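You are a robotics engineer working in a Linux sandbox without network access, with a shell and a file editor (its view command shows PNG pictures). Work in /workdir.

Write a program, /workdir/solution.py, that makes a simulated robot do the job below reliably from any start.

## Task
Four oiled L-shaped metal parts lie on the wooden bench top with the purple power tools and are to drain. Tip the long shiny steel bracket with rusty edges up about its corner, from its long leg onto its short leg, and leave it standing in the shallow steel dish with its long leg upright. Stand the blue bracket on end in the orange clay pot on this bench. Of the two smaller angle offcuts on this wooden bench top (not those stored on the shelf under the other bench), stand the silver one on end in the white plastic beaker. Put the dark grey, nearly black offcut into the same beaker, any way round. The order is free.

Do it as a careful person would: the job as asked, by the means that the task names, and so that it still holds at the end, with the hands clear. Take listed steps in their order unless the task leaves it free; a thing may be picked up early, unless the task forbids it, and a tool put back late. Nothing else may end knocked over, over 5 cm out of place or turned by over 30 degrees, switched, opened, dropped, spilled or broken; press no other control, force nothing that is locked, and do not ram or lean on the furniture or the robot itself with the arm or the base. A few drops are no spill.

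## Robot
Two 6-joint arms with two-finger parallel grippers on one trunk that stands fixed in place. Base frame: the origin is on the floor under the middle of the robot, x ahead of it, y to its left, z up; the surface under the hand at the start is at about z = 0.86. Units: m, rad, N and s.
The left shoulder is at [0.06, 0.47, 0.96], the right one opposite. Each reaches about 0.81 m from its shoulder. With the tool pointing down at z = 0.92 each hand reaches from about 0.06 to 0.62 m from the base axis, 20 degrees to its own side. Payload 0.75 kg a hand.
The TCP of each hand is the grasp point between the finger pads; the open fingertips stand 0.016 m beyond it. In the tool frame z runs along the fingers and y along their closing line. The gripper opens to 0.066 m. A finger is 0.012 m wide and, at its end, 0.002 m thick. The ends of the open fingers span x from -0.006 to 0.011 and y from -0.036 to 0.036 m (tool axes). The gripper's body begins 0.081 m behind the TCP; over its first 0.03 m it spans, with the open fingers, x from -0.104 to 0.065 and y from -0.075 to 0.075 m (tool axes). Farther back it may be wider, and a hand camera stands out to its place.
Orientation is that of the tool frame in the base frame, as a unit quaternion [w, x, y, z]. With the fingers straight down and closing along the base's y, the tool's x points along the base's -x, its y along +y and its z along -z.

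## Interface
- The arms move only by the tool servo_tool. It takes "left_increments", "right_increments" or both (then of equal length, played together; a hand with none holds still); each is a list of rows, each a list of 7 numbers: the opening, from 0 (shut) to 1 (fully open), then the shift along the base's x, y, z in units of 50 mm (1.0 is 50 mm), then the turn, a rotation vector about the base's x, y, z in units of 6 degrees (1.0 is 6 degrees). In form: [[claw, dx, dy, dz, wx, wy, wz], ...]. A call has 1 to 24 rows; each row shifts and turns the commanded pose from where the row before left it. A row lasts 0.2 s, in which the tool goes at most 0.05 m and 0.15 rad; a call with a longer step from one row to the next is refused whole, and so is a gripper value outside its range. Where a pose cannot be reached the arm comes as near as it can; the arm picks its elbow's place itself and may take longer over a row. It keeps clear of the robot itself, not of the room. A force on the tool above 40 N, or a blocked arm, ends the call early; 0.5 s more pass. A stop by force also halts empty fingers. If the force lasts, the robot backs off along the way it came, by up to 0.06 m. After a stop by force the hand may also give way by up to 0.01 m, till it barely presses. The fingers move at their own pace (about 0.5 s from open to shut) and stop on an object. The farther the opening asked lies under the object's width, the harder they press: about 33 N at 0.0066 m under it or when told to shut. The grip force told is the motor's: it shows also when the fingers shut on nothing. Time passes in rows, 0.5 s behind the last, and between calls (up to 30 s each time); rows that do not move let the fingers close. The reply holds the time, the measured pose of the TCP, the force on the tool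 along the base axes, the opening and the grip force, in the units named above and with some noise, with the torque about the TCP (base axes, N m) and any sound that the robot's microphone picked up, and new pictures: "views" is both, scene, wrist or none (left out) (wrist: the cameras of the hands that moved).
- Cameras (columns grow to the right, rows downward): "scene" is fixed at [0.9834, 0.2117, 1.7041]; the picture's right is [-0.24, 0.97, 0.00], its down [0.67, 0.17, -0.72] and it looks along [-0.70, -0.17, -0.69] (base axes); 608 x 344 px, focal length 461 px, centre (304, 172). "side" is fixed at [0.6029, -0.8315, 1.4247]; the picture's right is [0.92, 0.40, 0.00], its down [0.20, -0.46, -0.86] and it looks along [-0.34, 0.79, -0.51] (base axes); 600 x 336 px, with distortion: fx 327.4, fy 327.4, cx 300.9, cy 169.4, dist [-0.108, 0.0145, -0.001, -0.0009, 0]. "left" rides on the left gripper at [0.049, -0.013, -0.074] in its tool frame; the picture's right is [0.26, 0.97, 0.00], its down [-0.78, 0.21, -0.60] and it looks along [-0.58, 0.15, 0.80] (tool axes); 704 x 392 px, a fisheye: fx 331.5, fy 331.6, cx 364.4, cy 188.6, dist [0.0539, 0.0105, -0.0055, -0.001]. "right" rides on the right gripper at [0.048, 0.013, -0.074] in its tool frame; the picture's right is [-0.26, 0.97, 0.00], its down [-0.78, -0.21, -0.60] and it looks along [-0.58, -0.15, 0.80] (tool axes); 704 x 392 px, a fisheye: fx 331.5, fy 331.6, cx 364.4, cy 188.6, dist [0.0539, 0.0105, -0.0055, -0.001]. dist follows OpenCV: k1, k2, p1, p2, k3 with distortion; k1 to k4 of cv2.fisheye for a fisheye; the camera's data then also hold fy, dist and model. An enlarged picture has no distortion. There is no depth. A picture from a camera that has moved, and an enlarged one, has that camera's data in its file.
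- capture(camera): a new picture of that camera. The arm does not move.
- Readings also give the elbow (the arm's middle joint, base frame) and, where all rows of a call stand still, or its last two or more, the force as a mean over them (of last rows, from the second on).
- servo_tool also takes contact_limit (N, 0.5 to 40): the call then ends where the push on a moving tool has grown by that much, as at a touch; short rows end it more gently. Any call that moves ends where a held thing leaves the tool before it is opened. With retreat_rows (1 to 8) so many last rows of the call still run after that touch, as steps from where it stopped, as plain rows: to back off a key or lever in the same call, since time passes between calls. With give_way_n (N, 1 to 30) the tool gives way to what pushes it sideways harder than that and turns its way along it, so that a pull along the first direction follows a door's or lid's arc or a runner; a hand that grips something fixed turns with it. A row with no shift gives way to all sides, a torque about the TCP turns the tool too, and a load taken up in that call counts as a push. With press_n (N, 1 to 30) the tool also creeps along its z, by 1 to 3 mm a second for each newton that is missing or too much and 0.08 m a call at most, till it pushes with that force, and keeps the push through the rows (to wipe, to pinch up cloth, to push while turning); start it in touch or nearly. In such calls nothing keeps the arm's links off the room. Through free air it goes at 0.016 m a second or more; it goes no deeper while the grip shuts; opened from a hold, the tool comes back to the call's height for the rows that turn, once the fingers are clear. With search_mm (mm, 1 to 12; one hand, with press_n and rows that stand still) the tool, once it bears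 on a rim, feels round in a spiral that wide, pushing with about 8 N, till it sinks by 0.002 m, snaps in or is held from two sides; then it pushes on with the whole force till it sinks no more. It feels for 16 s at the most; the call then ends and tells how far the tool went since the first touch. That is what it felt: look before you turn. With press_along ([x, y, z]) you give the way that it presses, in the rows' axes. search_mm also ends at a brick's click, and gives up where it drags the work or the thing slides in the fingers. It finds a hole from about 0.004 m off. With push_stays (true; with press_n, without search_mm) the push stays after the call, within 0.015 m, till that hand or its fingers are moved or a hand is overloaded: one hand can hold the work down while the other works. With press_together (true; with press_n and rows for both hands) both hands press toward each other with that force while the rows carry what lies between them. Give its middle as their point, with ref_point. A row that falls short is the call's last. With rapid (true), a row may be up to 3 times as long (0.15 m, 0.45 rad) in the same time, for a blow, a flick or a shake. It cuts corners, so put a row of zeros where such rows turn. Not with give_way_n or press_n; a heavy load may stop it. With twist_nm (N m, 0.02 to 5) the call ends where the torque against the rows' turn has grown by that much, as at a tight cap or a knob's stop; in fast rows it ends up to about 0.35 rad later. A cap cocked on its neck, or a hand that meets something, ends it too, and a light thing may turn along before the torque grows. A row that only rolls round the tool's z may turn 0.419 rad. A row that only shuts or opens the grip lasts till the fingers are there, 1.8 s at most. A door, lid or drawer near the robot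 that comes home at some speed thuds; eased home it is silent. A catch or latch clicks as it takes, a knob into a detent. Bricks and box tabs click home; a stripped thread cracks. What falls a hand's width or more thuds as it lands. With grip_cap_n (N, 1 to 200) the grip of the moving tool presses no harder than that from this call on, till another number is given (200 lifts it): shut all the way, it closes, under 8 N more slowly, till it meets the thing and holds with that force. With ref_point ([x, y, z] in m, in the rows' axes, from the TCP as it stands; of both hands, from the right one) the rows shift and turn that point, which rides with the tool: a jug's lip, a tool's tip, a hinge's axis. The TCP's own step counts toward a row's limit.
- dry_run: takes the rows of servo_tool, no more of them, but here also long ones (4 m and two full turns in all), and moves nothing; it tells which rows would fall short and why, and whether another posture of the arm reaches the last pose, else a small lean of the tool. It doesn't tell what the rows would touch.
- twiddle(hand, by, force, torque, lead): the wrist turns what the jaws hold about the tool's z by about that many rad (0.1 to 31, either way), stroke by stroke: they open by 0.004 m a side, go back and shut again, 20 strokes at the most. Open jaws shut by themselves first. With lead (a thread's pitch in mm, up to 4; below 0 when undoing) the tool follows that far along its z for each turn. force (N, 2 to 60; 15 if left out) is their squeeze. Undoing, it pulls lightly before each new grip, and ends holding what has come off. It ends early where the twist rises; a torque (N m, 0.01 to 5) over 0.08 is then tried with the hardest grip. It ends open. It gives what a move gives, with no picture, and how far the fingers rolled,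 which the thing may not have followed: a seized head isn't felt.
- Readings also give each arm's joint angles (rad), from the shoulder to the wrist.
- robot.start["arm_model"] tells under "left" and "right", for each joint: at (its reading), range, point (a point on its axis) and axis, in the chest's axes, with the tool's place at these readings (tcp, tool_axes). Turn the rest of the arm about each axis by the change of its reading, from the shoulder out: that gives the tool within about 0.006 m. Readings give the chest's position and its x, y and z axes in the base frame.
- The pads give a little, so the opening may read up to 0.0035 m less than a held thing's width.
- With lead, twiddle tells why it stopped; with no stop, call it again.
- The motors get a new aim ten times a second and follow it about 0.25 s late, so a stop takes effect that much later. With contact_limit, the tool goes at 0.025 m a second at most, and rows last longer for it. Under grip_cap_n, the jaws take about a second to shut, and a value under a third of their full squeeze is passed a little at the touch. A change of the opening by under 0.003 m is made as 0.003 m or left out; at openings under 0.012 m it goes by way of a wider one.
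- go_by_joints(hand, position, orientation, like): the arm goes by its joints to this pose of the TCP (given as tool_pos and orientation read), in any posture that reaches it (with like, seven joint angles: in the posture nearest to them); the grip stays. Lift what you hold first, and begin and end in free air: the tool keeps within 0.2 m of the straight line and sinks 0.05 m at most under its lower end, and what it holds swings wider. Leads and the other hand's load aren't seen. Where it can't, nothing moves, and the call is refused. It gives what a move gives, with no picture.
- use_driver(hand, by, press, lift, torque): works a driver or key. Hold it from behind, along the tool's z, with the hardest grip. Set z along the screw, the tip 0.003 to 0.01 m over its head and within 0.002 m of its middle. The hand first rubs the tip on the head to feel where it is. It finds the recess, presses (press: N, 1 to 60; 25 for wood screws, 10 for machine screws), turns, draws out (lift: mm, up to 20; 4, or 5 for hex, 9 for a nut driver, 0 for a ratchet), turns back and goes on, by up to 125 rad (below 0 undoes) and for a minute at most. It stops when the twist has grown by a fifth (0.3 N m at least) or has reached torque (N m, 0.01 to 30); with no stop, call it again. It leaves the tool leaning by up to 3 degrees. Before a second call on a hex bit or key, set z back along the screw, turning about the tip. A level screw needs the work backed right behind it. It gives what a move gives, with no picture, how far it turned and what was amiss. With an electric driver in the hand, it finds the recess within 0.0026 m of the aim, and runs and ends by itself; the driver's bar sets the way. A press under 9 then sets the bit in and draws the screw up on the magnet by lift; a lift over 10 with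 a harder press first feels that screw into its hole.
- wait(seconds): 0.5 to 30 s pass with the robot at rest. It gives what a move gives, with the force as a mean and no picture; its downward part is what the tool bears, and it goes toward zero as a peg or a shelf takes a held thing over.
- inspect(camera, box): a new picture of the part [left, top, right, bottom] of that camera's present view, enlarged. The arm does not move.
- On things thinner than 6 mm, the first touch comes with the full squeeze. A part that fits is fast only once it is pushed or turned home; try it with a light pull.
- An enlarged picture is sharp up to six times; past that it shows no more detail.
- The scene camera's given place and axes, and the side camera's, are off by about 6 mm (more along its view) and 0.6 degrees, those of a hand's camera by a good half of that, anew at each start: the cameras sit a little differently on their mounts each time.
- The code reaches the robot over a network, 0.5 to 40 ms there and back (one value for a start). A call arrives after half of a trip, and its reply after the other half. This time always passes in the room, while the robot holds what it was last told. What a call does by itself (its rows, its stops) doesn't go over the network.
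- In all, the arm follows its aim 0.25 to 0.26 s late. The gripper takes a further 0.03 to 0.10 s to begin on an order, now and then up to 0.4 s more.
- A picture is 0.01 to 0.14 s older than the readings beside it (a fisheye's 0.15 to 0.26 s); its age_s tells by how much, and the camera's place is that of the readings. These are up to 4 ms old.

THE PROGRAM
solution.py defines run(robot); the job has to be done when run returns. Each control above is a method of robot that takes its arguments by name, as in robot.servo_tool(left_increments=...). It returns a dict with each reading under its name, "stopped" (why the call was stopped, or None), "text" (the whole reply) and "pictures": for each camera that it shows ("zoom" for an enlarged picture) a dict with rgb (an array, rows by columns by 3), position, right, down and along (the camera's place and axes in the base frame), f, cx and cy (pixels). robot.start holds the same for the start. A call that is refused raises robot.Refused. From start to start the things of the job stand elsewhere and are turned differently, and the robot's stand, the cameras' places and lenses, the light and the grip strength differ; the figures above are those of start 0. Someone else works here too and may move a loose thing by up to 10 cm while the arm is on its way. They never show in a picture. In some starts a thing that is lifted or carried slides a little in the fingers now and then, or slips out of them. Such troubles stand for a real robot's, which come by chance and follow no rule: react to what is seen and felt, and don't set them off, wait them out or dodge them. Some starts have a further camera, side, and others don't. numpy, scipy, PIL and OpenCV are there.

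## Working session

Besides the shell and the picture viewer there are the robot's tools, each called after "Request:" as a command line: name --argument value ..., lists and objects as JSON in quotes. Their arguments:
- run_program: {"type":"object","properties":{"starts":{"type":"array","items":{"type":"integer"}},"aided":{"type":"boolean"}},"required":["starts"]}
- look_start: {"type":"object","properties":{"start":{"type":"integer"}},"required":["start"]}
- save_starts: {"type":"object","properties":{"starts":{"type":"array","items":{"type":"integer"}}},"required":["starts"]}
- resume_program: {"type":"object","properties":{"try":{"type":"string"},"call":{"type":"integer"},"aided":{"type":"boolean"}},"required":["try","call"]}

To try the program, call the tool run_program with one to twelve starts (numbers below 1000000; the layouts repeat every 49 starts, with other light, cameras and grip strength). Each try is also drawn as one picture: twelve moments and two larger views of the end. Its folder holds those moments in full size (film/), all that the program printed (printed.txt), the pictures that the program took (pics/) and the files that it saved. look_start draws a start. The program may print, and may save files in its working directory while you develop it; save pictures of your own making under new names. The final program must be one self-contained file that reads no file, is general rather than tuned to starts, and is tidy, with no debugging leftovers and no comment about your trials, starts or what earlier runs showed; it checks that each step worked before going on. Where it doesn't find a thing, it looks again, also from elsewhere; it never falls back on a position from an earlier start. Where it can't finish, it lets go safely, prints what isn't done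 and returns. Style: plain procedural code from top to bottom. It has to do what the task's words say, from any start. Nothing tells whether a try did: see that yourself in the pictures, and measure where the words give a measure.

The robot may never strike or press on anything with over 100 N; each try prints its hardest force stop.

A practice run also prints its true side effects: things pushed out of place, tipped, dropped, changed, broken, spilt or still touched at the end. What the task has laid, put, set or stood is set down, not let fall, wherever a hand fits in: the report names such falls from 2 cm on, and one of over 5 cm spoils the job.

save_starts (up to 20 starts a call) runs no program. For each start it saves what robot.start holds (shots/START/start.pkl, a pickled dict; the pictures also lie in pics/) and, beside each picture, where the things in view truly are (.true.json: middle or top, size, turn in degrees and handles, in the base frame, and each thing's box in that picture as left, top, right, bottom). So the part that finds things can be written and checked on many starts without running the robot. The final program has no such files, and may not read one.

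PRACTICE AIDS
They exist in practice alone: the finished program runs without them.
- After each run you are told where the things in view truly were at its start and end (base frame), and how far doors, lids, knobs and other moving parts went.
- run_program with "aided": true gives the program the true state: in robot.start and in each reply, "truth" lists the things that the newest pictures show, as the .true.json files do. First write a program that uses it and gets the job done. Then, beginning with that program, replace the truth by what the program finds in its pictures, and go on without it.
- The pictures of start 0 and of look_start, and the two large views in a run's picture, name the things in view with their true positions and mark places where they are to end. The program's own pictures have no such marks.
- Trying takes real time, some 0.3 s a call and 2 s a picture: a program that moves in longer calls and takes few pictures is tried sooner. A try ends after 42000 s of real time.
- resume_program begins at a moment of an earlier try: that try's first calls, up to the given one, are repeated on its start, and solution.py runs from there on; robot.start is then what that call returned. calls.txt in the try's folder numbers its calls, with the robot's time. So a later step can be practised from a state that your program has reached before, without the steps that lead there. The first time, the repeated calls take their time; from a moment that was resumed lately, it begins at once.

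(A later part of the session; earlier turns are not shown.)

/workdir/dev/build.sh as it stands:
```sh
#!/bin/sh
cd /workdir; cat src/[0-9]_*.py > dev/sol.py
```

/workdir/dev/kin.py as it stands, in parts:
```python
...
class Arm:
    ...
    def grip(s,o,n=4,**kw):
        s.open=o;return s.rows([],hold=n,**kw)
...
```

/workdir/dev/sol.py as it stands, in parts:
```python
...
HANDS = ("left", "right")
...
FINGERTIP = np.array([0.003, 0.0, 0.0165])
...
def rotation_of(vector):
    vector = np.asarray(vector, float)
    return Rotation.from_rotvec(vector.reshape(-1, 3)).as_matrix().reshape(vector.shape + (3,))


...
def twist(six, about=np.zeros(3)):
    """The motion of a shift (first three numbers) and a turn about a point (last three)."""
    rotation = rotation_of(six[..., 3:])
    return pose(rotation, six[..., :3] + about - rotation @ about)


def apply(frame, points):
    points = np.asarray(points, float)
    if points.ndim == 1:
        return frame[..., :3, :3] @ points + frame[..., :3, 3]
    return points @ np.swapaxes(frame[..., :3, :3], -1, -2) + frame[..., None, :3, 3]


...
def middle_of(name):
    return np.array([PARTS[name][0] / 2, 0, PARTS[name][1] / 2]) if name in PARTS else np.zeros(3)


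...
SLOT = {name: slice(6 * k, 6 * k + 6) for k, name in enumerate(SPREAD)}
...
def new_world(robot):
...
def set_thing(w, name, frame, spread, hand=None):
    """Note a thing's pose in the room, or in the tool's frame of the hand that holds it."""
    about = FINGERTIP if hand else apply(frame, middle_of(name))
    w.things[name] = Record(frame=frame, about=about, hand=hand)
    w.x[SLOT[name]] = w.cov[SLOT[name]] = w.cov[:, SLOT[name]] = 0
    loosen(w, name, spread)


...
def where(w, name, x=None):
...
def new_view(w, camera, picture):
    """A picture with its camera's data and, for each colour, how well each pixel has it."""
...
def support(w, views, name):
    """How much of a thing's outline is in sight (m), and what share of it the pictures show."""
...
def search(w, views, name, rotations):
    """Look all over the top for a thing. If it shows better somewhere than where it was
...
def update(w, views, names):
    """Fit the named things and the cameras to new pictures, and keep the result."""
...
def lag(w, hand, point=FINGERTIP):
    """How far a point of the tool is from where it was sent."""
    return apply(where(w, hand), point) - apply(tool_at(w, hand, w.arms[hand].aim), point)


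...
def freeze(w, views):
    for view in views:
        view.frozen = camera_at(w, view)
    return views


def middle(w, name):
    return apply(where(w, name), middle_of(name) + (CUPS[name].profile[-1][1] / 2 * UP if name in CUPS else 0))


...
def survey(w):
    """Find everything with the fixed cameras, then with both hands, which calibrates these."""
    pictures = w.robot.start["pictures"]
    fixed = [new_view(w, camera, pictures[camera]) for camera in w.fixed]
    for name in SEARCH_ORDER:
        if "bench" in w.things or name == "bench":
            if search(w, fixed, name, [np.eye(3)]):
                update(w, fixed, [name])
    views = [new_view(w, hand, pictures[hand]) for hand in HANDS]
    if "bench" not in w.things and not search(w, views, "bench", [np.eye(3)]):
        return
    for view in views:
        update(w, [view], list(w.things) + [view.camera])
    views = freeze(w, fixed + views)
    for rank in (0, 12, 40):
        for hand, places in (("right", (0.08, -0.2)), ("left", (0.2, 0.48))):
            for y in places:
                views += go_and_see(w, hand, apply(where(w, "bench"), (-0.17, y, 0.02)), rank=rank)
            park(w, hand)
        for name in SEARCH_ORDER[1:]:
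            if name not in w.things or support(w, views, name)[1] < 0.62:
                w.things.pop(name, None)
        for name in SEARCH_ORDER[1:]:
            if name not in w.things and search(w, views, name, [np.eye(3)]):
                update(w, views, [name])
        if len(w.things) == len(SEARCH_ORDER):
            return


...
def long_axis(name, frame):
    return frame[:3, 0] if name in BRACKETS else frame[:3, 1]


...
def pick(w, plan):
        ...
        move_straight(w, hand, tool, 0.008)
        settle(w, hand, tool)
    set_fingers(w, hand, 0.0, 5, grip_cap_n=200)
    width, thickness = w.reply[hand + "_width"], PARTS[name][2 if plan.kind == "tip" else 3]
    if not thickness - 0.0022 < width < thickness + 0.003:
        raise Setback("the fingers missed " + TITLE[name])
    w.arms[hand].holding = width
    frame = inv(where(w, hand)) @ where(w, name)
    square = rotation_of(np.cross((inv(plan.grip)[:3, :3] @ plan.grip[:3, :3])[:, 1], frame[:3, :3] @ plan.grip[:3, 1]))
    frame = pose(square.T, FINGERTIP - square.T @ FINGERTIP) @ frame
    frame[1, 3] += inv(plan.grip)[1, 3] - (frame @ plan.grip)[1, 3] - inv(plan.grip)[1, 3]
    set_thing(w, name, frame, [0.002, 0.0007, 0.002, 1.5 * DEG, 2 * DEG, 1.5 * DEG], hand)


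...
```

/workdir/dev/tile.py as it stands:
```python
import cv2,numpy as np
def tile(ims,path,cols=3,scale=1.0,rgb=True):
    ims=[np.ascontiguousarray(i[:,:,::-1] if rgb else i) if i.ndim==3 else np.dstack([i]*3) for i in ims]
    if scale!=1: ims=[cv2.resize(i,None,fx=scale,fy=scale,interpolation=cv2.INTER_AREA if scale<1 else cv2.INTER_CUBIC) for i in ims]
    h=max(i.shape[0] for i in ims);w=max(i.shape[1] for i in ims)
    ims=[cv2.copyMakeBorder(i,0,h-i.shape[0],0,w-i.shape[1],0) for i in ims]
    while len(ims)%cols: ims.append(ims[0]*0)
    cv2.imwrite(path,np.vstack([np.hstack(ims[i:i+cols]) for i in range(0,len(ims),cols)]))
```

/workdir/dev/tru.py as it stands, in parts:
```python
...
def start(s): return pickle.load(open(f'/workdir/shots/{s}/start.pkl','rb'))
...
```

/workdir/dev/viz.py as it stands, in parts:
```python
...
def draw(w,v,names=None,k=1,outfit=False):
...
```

```bash
cd /workdir; df -h /workdir | tail -1; cat > dev/devrun.py <<'E'
import sys;sys.path.insert(0,'/workdir/dev')
import numpy as np,pickle,time,copy,cv2,traceback,json,os
import sol as S, viz
NM={'gate bracket':'steel','powder coated bracket':'blue','steel parts dish':'dish','clay pot':'pot','plastic beaker':'beaker','angle offcut':'off'}
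OPT=json.load(open('/workdir/dev/opt.json'))
class Proxy:
    def __init__(s,r): s._r=r;s.start=r.start;s.Refused=r.Refused;s.n=0;s.t=0;s.truth={};s.log=[];s.note(r.start)
    def note(s,r):
        s.t=r.get('t',s.t)
        if r.get('pictures') and 'truth' in r: s.fresh=[t for t in r['truth'] if t['name'] in NM and t['centre'][2]>0.8];s.acc+=s.fresh
    acc=[]
    def __getattr__(s,k):
        f=getattr(s._r,k)
        def g(**kw):
            r=f(**kw);s.n+=1;s.note(r);s.log.append((s.n,k,kw,{a:b for a,b in r.items() if a not in('pictures','truth')}))
            if r.get('stopped'): print('   STOPPED call',s.n,r['stopped'])
            extra=[l for l in r.get('text','').split('\n') if l and not l.startswith(('left','right','t:','chest'))]
            if extra and k=='servo_tool': print('   TEXT',s.n,' / '.join(extra)[:300])
            return r
        return g
def errs(w,acc):
    out=[]
    for n in w.things:
        if n=='bench': continue
        F=S.where(w,n);c=S.apply(F,S.middle_of(n)) if n in S.PARTS else S.middle(w,n)
        ts=[t for t in acc if NM[t['name']]==(n if n not in('silver','dark') else 'off')]
        if not ts: continue
        t=min(ts,key=lambda t:np.linalg.norm(np.array(t['centre'])-c));e=(c-t['centre'])*1000
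        s='%s(%.0f %.0f %.0f'%(n,*e)
        if n in S.PARTS:
            ax=S.long_axis(n,F)
            if abs(ax[2])<0.5: s+=' y%.0f'%((np.degrees(np.arctan2(ax[1],ax[0]))-t['yaw']+90)%180-90)
            if t['tilt'] or abs(F[2,2])<0.999: s+=' t%.0f/%d'%(np.degrees(np.arccos(np.clip(F[2,2],-1,1))),t['tilt'])
        out.append(s+')')
    return ' '.join(out)
def snap(w):
    d={k:v for k,v in vars(w).items() if k!='robot'};d['reply']={k:v for k,v in w.reply.items() if k not in('pictures','truth')};return copy.deepcopy(d)
def run(robot):
    R=Proxy(robot);cnt=[0];t0=time.time()
    def wrap(name):
        f=getattr(S,name)
        def g(w,*a,**k):
            d=[x if isinstance(x,str) else ('%s %s %s c%.1f'%(x.kind,x.name,x.hand,x.cost) if hasattr(x,'kind') else None) for x in a]
            print('[%d t%.0f] %s'%(R.n,R.t,name),*[x for x in d if x]);t=time.process_time()
            try: r=f(w,*a,**k)
            except S.Setback as e: print('    !! %s: %s'%(name,e));raise
            if name in('settle','touch_down','travel'):
                h=a[0];T=a[1];P=a[2] if len(a)>2 and not isinstance(a[2],str) and a[2] is not None else S.FINGERTIP
                print('      off',np.round((S.apply(S.where(w,h),P)-S.apply(T,P))*1000,1),'lag',np.round(S.lag(w,h,P)*1000,1),'w %.4f'%w.reply[h+'_width'],'F',w.reply[h+'_wrist_force'],'calls->',R.n)
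            if name=='next_plan': print('      cpu %.0f'%(time.process_time()-t), {k:(np.round(v,3) if np.ndim(v)==0 and not isinstance(v,str) else v) for k,v in vars(r).items() if np.ndim(v)==0} if r else None)
            return r
        setattr(S,name,g)
    for n in OPT['wrap']:
        if hasattr(S,n): wrap(n)
    obs=S.observe;tv=S.take_views
    def take_views(*a,**k): R.acc=[];return tv(*a,**k)
    def observe(w,views,watched=(),*a,**k):
        i=cnt[0];cnt[0]+=1;t=time.process_time();pre=errs(w,R.acc)
        pickle.dump((snap(w),[(v.camera,v.picture) for v in views],watched,R.acc),open('obs_%02d.pkl'%i,'wb'))
        r=obs(w,views,watched,*a,**k)
        print('[%d t%.0f] obs %d'%(R.n,R.t,i),list(watched),'moved',r,'cpu %.1f'%(time.process_time()-t))
        if R.acc: print('      post',errs(w,R.acc))
        print('      sup ',' '.join('%s %.2f/%.2f'%(n,*S.support(w,views,n)) for n in list(w.things)+[v.camera for v in views if v.camera in S.HANDS]))
        viz.tile([viz.draw(w,v) for v in views],'obs_%02d.jpg'%i,3)
        return r
    S.observe=observe;S.take_views=take_views
    try:
        if OPT['mode']=='survey': w=S.new_world(R);S.survey(w);print('final',errs(w,R.start.get('truth') and [t for t in R.start['truth'] if t['name'] in NM and t['centre'][2]>0.8] or []));print({k:np.round(w.x[S.SLOT[k]]*(1000 if 'joints' not in k else 57.3),1) for k in S.SPREAD if k not in S.COLOUR})
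        else: S.run(R)
    except Exception: print(traceback.format_exc())
    pickle.dump(R.log,open('log.pkl','wb'))
    print('END calls',R.n,'t',R.t,'real %.0f'%(time.time()-t0),'\n'*3000)
E
cat > dev/opt.json <<'E'
{"mode":"survey","wrap":["travel","settle","touch_down","next_plan","pick","tip_up","stand_in_cup","lay_down","let_go","recover","park"]}
E
cat > dev/wrapper.py <<'E'
import sys; sys.path.insert(0,'/workdir/dev')
from devrun import run
E
cp dev/wrapper.py solution.py
python - <<'E'
p='src/5_move.py';s=open(p).read()
s=s.replace('''    views = [new_view(w, hand, pictures[hand]) for hand in HANDS]
    if "bench" not in w.things and not search(w, views, "bench", [np.eye(3)]):
        return
    for view in views:
        update(w, [view], list(w.things) + [view.camera])
    views = freeze(w, fixed + views)
''','''    if "bench" not in w.things:
        search(w, [new_view(w, hand, pictures[hand]) for hand in HANDS], "bench", [np.eye(3)])
    if "bench" not in w.things:
        return
    views = freeze(w, fixed)
''')
open(p,'w').write(s)
p='src/6_task.py';s=open(p).read()
a=s.index('    square = rotation_of(np.cross((inv(plan.grip)');b=s.index('    set_thing(w, name, frame, [0.002, 0.0007')
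s=s[:a]+'''    squaring = np.cross(frame[:3, :3] @ plan.grip[:3, 1], (0, 1, 0))
    frame = twist(np.append(np.zeros(3), squaring), FINGERTIP) @ frame
    frame[1, 3] -= apply(frame @ plan.grip, FINGERTIP)[1]
'''+s[b:]
open(p,'w').write(s)
E
sh dev/build.sh
```

```text
/dev/vda        252G  2.1G   80G   3% /
```

Request:
run_program --starts '[1,25,37]' --aided true

```text
start 1: the program ran to its end; ended at 41 s after 18 calls; force stops 0; side effects: none; picture: runs/010_start1/film.png
truly, at the start (base frame, m): gate bracket middle [0.409, -0.169, 0.885], turned -166.0 degrees; steel parts dish middle [0.509, -0.421, 0.876], turned -67.0 degrees; powder coated bracket middle [0.565, -0.046, 0.882], turned 75.0 degrees; clay pot middle [0.584, 0.1, 0.906], turned 20.0 degrees; angle offcut middle [0.404, -0.018, 0.875], turned 91.0 degrees; plastic beaker middle [0.425, 0.294, 0.93], turned 125.0 degrees; angle offcut middle [0.485, 0.0, 0.875], turned -90.0 degrees; driver drill chuck middle [0.665, -0.135, 1.036], turned to 0.0 degrees (shut 0.0, open 360.0)
truly, at the end (base frame, m): gate bracket middle [0.409, -0.169, 0.885], turned -166.0 degrees; steel parts dish middle [0.509, -0.421, 0.876], turned -67.0 degrees; powder coated bracket middle [0.565, -0.046, 0.882], turned 75.0 degrees; clay pot middle [0.584, 0.1, 0.906], turned 20.0 degrees; angle offcut middle [0.404, -0.018, 0.875], turned 91.0 degrees; plastic beaker middle [0.425, 0.294, 0.93], turned 125.0 degrees; angle offcut middle [0.485, 0.0, 0.875], turned -90.0 degrees
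truly, parts that move: driver drill chuck turns from 0 (shut) to 360 (open) degrees: 0 at the start, 0 to 0 on the way, 0 at the end; middle batten screw slides from 0 (shut) to 20 (open) mm: 0 at the start, 0 to 0 on the way, 0 at the end; heat gun trigger slides from 0 (shut) to 7 (open) mm: -0 at the start, -0 to -0 on the way, -0 at the end; driver drill trigger slides from 0 (shut) to 7 (open) mm: -0 at the start, -0 to -0 on the way, -0 at the end; bits drawer slides from 0 (shut) to 350 (open) mm: 0 at the start, 0 to 0 on the way, 0 at the end; left batten screw slides from 0 (shut) to 20 (open) mm: 0 at the start, 0 to 0 on the way, 0 at the end; pack H release button slides from 0 (shut) to 3 (open) mm: -0 at the start, -0 to -0 on the way, -0 at the end; right batten screw slides from 0 (shut) to 20 (open) mm: 20 at the start, 20 to 20 on the way, 20 at the end

start 25: the program ran to its end; ended at 46 s after 17 calls; force stops 0; side effects: none; picture: runs/010_start25/film.png
truly, at the start (base frame, m): gate bracket middle [0.44, -0.107, 0.885], turned 172.0 degrees; steel parts dish middle [0.458, -0.326, 0.876], turned -174.0 degrees; powder coated bracket middle [0.578, 0.061, 0.882], turned -103.0 degrees; clay pot middle [0.589, 0.283, 0.906], turned 177.0 degrees; angle offcut middle [0.398, 0.104, 0.875], turned -99.0 degrees; plastic beaker middle [0.434, 0.328, 0.93], turned 56.0 degrees; angle offcut middle [0.491, 0.114, 0.875], turned 88.0 degrees
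truly, at the end (base frame, m): gate bracket middle [0.44, -0.107, 0.885], turned 172.0 degrees; steel parts dish middle [0.458, -0.326, 0.876], turned -174.0 degrees; powder coated bracket middle [0.578, 0.061, 0.882], turned -103.0 degrees; clay pot middle [0.589, 0.283, 0.906], turned 177.0 degrees; angle offcut middle [0.398, 0.104, 0.875], turned -99.0 degrees; plastic beaker middle [0.434, 0.328, 0.93], turned 56.0 degrees; angle offcut middle [0.491, 0.114, 0.875], turned 88.0 degrees
truly, parts that move: driver drill chuck turns from 0 (shut) to 360 (open) degrees: 0 at the start, 0 to 0 on the way, 0 at the end; heat gun trigger slides from 0 (shut) to 7 (open) mm: -0 at the start, -0 to -0 on the way, -0 at the end; pack H release button slides from 0 (shut) to 3 (open) mm: -0 at the start, -0 to -0 on the way, -0 at the end; driver drill trigger slides from 0 (shut) to 7 (open) mm: -0 at the start, -0 to -0 on the way, -0 at the end; bits drawer slides from 0 (shut) to 350 (open) mm: 0 at the start, 0 to 0 on the way, 0 at the end; right batten screw slides from 0 (shut) to 20 (open) mm: 20 at the start, 20 to 20 on the way, 20 at the end; driver drill direction slider slides from 0 (shut) to 6 (open) mm: 0 at the start, 0 to 0 on the way, 0 at the end; middle batten screw slides from 0 (shut) to 20 (open) mm: 0 at the start, 0 to 0 on the way, 0 at the end

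start 37: the program ran to its end; ended at 132 s after 54 calls; force stops 0; side effects: none; picture: runs/010_start37/film.png
truly, at the start (base frame, m): gate bracket middle [0.508, -0.333, 0.885], turned 19.0 degrees; steel parts dish middle [0.398, -0.53, 0.876], turned 33.0 degrees; powder coated bracket middle [0.529, -0.145, 0.882], turned 104.0 degrees; clay pot middle [0.528, -0.003, 0.906], turned 7.0 degrees; angle offcut middle [0.339, -0.041, 0.875], turned 118.0 degrees; plastic beaker middle [0.356, 0.162, 0.93], turned 158.0 degrees; angle offcut middle [0.373, -0.202, 0.875], turned 10.0 degrees; driver drill chuck middle [0.615, -0.285, 1.036], turned to 0.0 degrees (shut 0.0, open 360.0); spare trimmer guard middle [0.607, 0.47, 0.873], turned -90.0 degrees; middle batten screw middle [0.615, -0.13, 0.904], slid to 0.0 (shut 0.0, open 0.02)
truly, at the end (base frame, m): gate bracket middle [0.508, -0.333, 0.885], turned 19.0 degrees; steel parts dish middle [0.398, -0.53, 0.876], turned 33.0 degrees; powder coated bracket middle [0.529, -0.145, 0.882], turned 104.0 degrees; clay pot middle [0.528, -0.003, 0.906], turned 7.0 degrees; angle offcut middle [0.339, -0.041, 0.875], turned 118.0 degrees; plastic beaker middle [0.356, 0.162, 0.93], turned 158.0 degrees; angle offcut middle [0.373, -0.202, 0.875], turned 10.0 degrees; heat gun trigger middle [0.65, -0.49, 0.992], slid to -0.0 (shut 0.0, open 0.007); heat gun middle [0.655, -0.491, 0.99], turned -10.0 degrees; driver drill chuck middle [0.615, -0.285, 1.036], turned to 0.0 degrees (shut 0.0, open 360.0)
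truly, parts that move: driver drill chuck turns from 0 (shut) to 360 (open) degrees: 0 at the start, 0 to 0 on the way, 0 at the end; middle batten screw slides from 0 (shut) to 20 (open) mm: 0 at the start, 0 to 0 on the way, 0 at the end; left batten screw slides from 0 (shut) to 20 (open) mm: 0 at the start, 0 to 0 on the way, 0 at the end; driver drill trigger slides from 0 (shut) to 7 (open) mm: -0 at the start, -0 to -0 on the way, -0 at the end; bits drawer slides from 0 (shut) to 350 (open) mm: 0 at the start, 0 to 0 on the way, 0 at the end; pack G release button slides from 0 (shut) to 3 (open) mm: -0 at the start, -0 to -0 on the way, -0 at the end; heat gun trigger slides from 0 (shut) to 7 (open) mm: -0 at the start, -0 to -0 on the way, -0 at the end; right batten screw slides from 0 (shut) to 20 (open) mm: 20 at the start, 20 to 20 on the way, 20 at the end
```

```bash
cd /workdir; for s in 1 25 37; do grep -v '^$' runs/010_start$s/printed.txt | cut -c1-420 | head -40; done
```

```text
[0 t0] travel right
      off [ 0.4 -1.1 -3.2] lag [ 0.4 -1.1 -3.2] w 0.0661 F [2.7, 5.0, 10.2] calls-> 1
[4 t15] obs 0 [] moved [] cpu 2.0
      post pot(-4 -1 0) beaker(-4 2 0) blue(-6 -1 1 y-1) dark(-4 -1 -0 y-0) dish(-7 -1 -1) steel(-2 -1 0 y-0) silver(-5 -1 -0 y0)
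      sup  bench 1.48/0.78 pot 1.66/0.84 beaker 0.42/0.66 blue 0.79/0.81 dark 1.27/0.95 dish 0.50/1.00 steel 1.32/0.62 silver 1.13/0.93 right 0.16/0.36
[4 t15] travel right
      off [ 1.9 -0.9 -0.1] lag [ 1.8 -0.9 -0.2] w 0.0661 F [17.2, 5.9, 6.1] calls-> 5
[8 t22] obs 1 [] moved [] cpu 1.8
      post pot(-3 -1 0) beaker(-3 2 0) blue(-5 -1 1 y-1) dark(-3 -1 -0 y-0) dish(-6 -0 -1) steel(-0 -0 0 y-0) silver(-4 -1 -0 y0)
      sup  bench 0.91/0.56 pot 0.11/1.00 beaker 0.00/0.00 blue 0.07/0.80 dark 0.16/0.94 dish 0.89/0.90 steel 0.92/0.64 silver 0.38/0.93 right 0.16/0.37
[8 t22] park right
[8 t22] travel right
      off [-3.6  0.8  8. ] lag [-1.3  0.1  7. ] w 0.0661 F [10.6, -3.0, 12.1] calls-> 9
[9 t28] travel left
      off [-1.2 -1.5 -8.3] lag [-1.2 -1.5 -8.3] w 0.0661 F [-14.8, 14.5, -10.6] calls-> 10
[13 t31] obs 2 [] moved [] cpu 2.0
      post pot(-3 -1 0) beaker(-2 1 0) blue(-4 -1 1 y-1) dark(-3 -1 -0 y-0) dish(-6 -1 -1) steel(-0 -1 0 y-0) silver(-4 -1 -0 y0)
      sup  bench 1.26/0.85 pot 1.66/0.88 beaker 1.46/0.61 blue 0.77/0.79 dark 1.23/0.91 dish 0.00/0.00 steel 0.77/0.65 silver 0.95/0.93 left 0.16/0.40
[13 t31] travel left
      off [3.1 0.7 1. ] lag [3.  0.7 1.2] w 0.0661 F [17.1, -6.2, 7.4] calls-> 14
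[17 t36] obs 3 [] moved [] cpu 1.8
      post pot(-3 -1 0) beaker(-2 1 0) blue(-4 -1 1 y-1) dark(-3 -1 -0 y-0) dish(-5 -1 -1) steel(0 -1 0 y-0) silver(-4 -1 -0 y0)
      sup  bench 0.76/0.91 pot 0.92/0.90 beaker 1.94/0.82 blue 0.01/0.10 dark 0.43/0.87 dish 0.00/0.00 steel 0.46/0.68 silver 0.44/0.97 left 0.16/0.08
[17 t36] park left
[17 t36] travel left
      off [-1.4 -0.7  8.1] lag [-0.3 -0.9  6.7] w 0.0661 F [9.7, 2.4, 13.2] calls-> 18
final pot(-3 -1 0) beaker(-2 1 0) blue(-4 -1 1 y-1) dark(-3 -1 -0 y-0) dish(-5 -1 -1) steel(0 -1 0 y-0) silver(-4 -1 -0 y0)
{'scene': array([-1.9,  0.5,  2.6, -2.9, -4.7, -2. ]), 'side': array([ 0.8,  1.4, -3.9,  3.3,  4. ,  3. ]), 'left joints': array([ 0.1, -0.2,  0. ,  1.2,  0.1,  0.6]), 'left base': array([-0.4,  1.4, -0.7, -0.3,  0.1, -0. ]), 'left drift': array([-0.1, -0. ,  0.2, -0. , -0.3,  0.2]), 'left': array([-0.4,  0.1,  3.4,  3.7,  0.9,  0.1]), 'right joints': array([ 0. ,  0.2,  0.1, -1. ,  0.1, -4.9]), 'right base': array([
END calls 18 t 40.8 real 76 
[0 t0] travel right
      off [-1.3  1.5 -8.4] lag [-1.3  1.5 -8.4] w 0.0660 F [-9.2, -11.1, -8.0] calls-> 1
[4 t17] obs 0 [] moved [] cpu 2.0
      post pot(0 2 0) beaker(1 1 0) blue(0 1 1 y-0) dark(2 -17 -0 y1) dish(2 3 -1) steel(0 0 0 y0) silver(0 0 0 y0)
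      sup  bench 1.68/0.83 pot 1.12/0.84 beaker 0.43/0.89 blue 1.03/0.87 dark 1.32/0.43 dish 0.50/1.00 steel 1.49/0.67 silver 0.95/0.89 right 0.16/0.42
[4 t17] travel right
      off [ 2.6 -0.3  1.1] lag [ 2.3 -0.8  1.4] w 0.0660 F [-16.5, -10.5, -10.3] calls-> 5
[8 t21] obs 1 [] moved [] cpu 8.5
      post pot(1 2 1) beaker(1 1 0) blue(0 1 1 y-0) dark(2 -17 -0 y1) dish(2 2 -1) steel(0 1 0 y0) silver(0 0 -0 y0)
      sup  bench 0.69/0.57 pot 0.00/0.00 beaker 0.00/0.00 blue 0.19/0.96 dark 0.23/0.09 dish 0.95/0.88 steel 1.17/0.73 silver 0.02/1.00 right 0.16/0.35
[8 t21] park right
[8 t21] travel right
      off [-0.9 -1.4  6.7] lag [-0.4 -1.1  6.1] w 0.0660 F [8.4, -1.9, 10.7] calls-> 9
[9 t34] travel left
      off [ 0.3  0.8 -4.4] lag [ 0.3  0.8 -4.4] w 0.0660 F [2.0, -3.7, 8.9] calls-> 10
[13 t35] obs 2 [] moved [] cpu 2.0
      post pot(1 4 0) beaker(2 3 0) blue(1 4 1 y-0) dark(2 -15 -0 y1) dish(2 4 -1) steel(1 3 0 y0) silver(1 3 0 y0)
      sup  bench 1.35/0.87 pot 1.64/0.87 beaker 1.34/0.76 blue 0.78/0.86 dark 1.13/0.52 dish 0.06/1.00 steel 0.70/0.77 silver 1.21/0.88 left 0.16/0.36
[13 t35] travel left
      off [-0.7  2.9 -0.8] lag [-0.2  2.5 -0.2] w 0.0660 F [23.5, -0.4, 9.5] calls-> 14
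[16 t41] obs 3 [] moved [] cpu 1.1
      post pot(1 4 0) beaker(1 2 0) blue(1 3 1 y-0) dark(2 -16 -0 y1) dish(2 4 -1) steel(1 2 0 y0) silver(1 2 0 y0)
      sup  bench 0.13/0.97 pot 0.74/0.91 beaker 0.94/0.70 blue 0.00/0.00 dark 0.00/0.00 dish 0.00/0.00 steel 0.00/0.00 silver 0.05/0.23 left 0.16/0.21
[16 t41] park left
[16 t41] travel left
      off [-1.3  0.2  5.5] lag [-0.9 -0.7  6.3] w 0.0660 F [8.9, 3.0, 12.4] calls-> 17
final pot(1 4 0) beaker(1 2 0) blue(1 3 1 y-0) dish(2 4 -1) steel(1 2 0 y0) silver(1 2 0 y0) dark(1 2 -0 y0)
{'scene': array([-3.4, -0.5, -4.1, -0.3,  4.6, -4.4]), 'side': array([ 2.1,  7.1, -2.7, -5.6,  0.4,  7.7]), 'left joints': array([ 0.8,  0.2, -0.1, -4.6,  0.2,  0.4]), 'left base': array([-0.6, -4. ,  4.6,  0.4, -0.2, -0.4]), 'left drift': array([-0. , -0. , -0. , -0. , -0.1, -0. ]), 'left': array([ 4.2,  2.6, -2.4, -1.5, -2.3, -0.2]), 'right joints': array([-0.4, -0.5, -0.2,  3.5, -0.7,  2. ]), 'right base': array([
END calls 17 t 46.3 real 100 
[0 t0] travel right
      off [-1.1 -0.6 -5.5] lag [-1.1 -0.6 -5.5] w 0.0660 F [-16.3, -12.3, -11.6] calls-> 1
[4 t15] obs 0 [] moved [] cpu 1.6
      post pot(5 -1 0) beaker(7 -1 0) blue(6 -1 1 y-0) dark(7 0 -0 y0) dish(9 2 -0) steel(7 -2 -0 y0)
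      sup  bench 1.42/0.93 pot 0.70/0.94 beaker 0.05/1.00 blue 0.58/0.83 dark 1.16/0.87 dish 0.34/0.98 steel 1.33/0.93 right 0.16/0.50
[4 t15] travel right
      off [ 0.4 -1.3  1.7] lag [ 1.  -2.2  2.1] w 0.0660 F [17.2, -0.3, 5.8] calls-> 5
[8 t20] obs 1 [] moved [] cpu 1.4
      post pot(4 0 0) beaker(6 0 0) blue(4 0 1 y-0) dark(5 2 -0 y-0) dish(6 3 -1) steel(5 -1 0 y0)
      sup  bench 0.87/0.44 pot 0.24/0.90 beaker 0.00/0.00 blue 0.10/0.87 dark 0.13/0.94 dish 1.02/0.95 steel 1.07/0.75 right 0.16/0.53
[8 t20] park right
[8 t20] travel right
      off [-1.7 -0.8  6.5] lag [-0.2  0.4  5.2] w 0.0660 F [8.8, -2.1, 12.7] calls-> 9
[9 t25] travel left
      off [ -0.   -1.7 -10.1] lag [ -0.   -1.7 -10.1] w 0.0660 F [-11.6, 16.5, -10.5] calls-> 10
[13 t29] obs 2 [] moved [] cpu 1.6
      post pot(4 -0 0) beaker(6 -0 0) blue(4 -0 1 y-0) dark(5 1 -0 y-0) dish(6 2 -1) steel(5 -1 0 y0)
      sup  bench 2.08/0.82 pot 1.51/0.90 beaker 0.88/0.86 blue 0.70/0.85 dark 0.95/0.88 dish 0.44/0.79 steel 1.29/0.87 left 0.16/0.50
[13 t29] travel left
      off [ 0.8 -0.4  3.9] lag [ 0.8 -0.4  3.8] w 0.0660 F [17.2, -12.8, 8.4] calls-> 14
[17 t33] obs 3 [] moved [] cpu 2.3
      post pot(4 -0 0) beaker(5 0 0) blue(4 0 1 y-0) dark(5 1 -0 y-0) dish(6 3 -1) steel(5 -1 0 y0)
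      sup  bench 0.69/0.96 pot 1.44/0.87 beaker 1.43/0.84 blue 0.12/0.73 dark 0.30/0.81 dish 0.42/0.20 steel 0.08/0.95 left 0.16/0.47
[17 t33] park left
[17 t33] travel left
      off [-0.9  3.1  6.5] lag [0.2 1.9 6. ] w 0.0660 F [10.0, 2.4, 12.6] calls-> 18
[18 t39] travel right
      off [ 1.3  2.7 -3.1] lag [ 1.3  2.7 -3.2] w 0.0660 F [-0.1, -1.0, 4.5] calls-> 19
[22 t55] obs 4 [] moved [] cpu 1.7
      post pot(3 0 0) beaker(5 0 0) blue(3 0 1 y-0) dark(4 1 -0 y0) dish(5 2 -1) steel(4 -1 0 y0)
      sup  bench 1.48/0.81 pot 1.28/0.90 beaker 0.25/0.67 blue 0.76/0.91 dark 0.99/0.94 dish 0.34/0.99 steel 1.28/0.88 right 0.16/0.46
[22 t55] travel right
      off [-0.7 -0.7 -0.3] lag [-0.8 -2.2  1.6] w 0.0660 F [16.5, -1.5, 9.1] calls-> 23
[26 t60] obs 5 [] moved [] cpu 1.5
      post pot(3 0 0) beaker(5 1 0) blue(3 0 1 y-0) dark(4 1 -0 y-0) dish(4 2 -1) steel(4 -1 0 y0)
      sup  bench 1.41/0.66 pot 0.25/0.91 beaker 0.00/0.00 blue 0.26/0.78 dark 0.13/0.95 dish 1.02/0.89 steel 1.07/0.87 right 0.16/0.38
[26 t60] park right
[26 t60] travel right
      off [ 0.4 -0.1  4.2] lag [ 1.3 -0.5  3.5] w 0.0660 F [9.5, -2.1, 12.0] calls-> 27
[27 t65] travel left
```

```bash
cd /workdir; cat > dev/obs.py <<'E'
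import sys,glob,cv2;sys.path.insert(0,'/workdir/dev')
from tile import *
d=sorted(glob.glob('/workdir/runs/'+sys.argv[1]))[-1]
ims=[cv2.imread(d+'/obs_%02d.jpg'%i) for i in eval(sys.argv[2])]
tile(ims,'/tmp/a.png',1,float(sys.argv[3]) if len(sys.argv)>3 else 0.8,False)
E
python dev/obs.py 010_start1 'range(4)' 0.9; cp /tmp/a.png /tmp/b.png;  python dev/obs.py 010_start37 '[0,2,4,6]' 0.9
```

```text
(no output)
```

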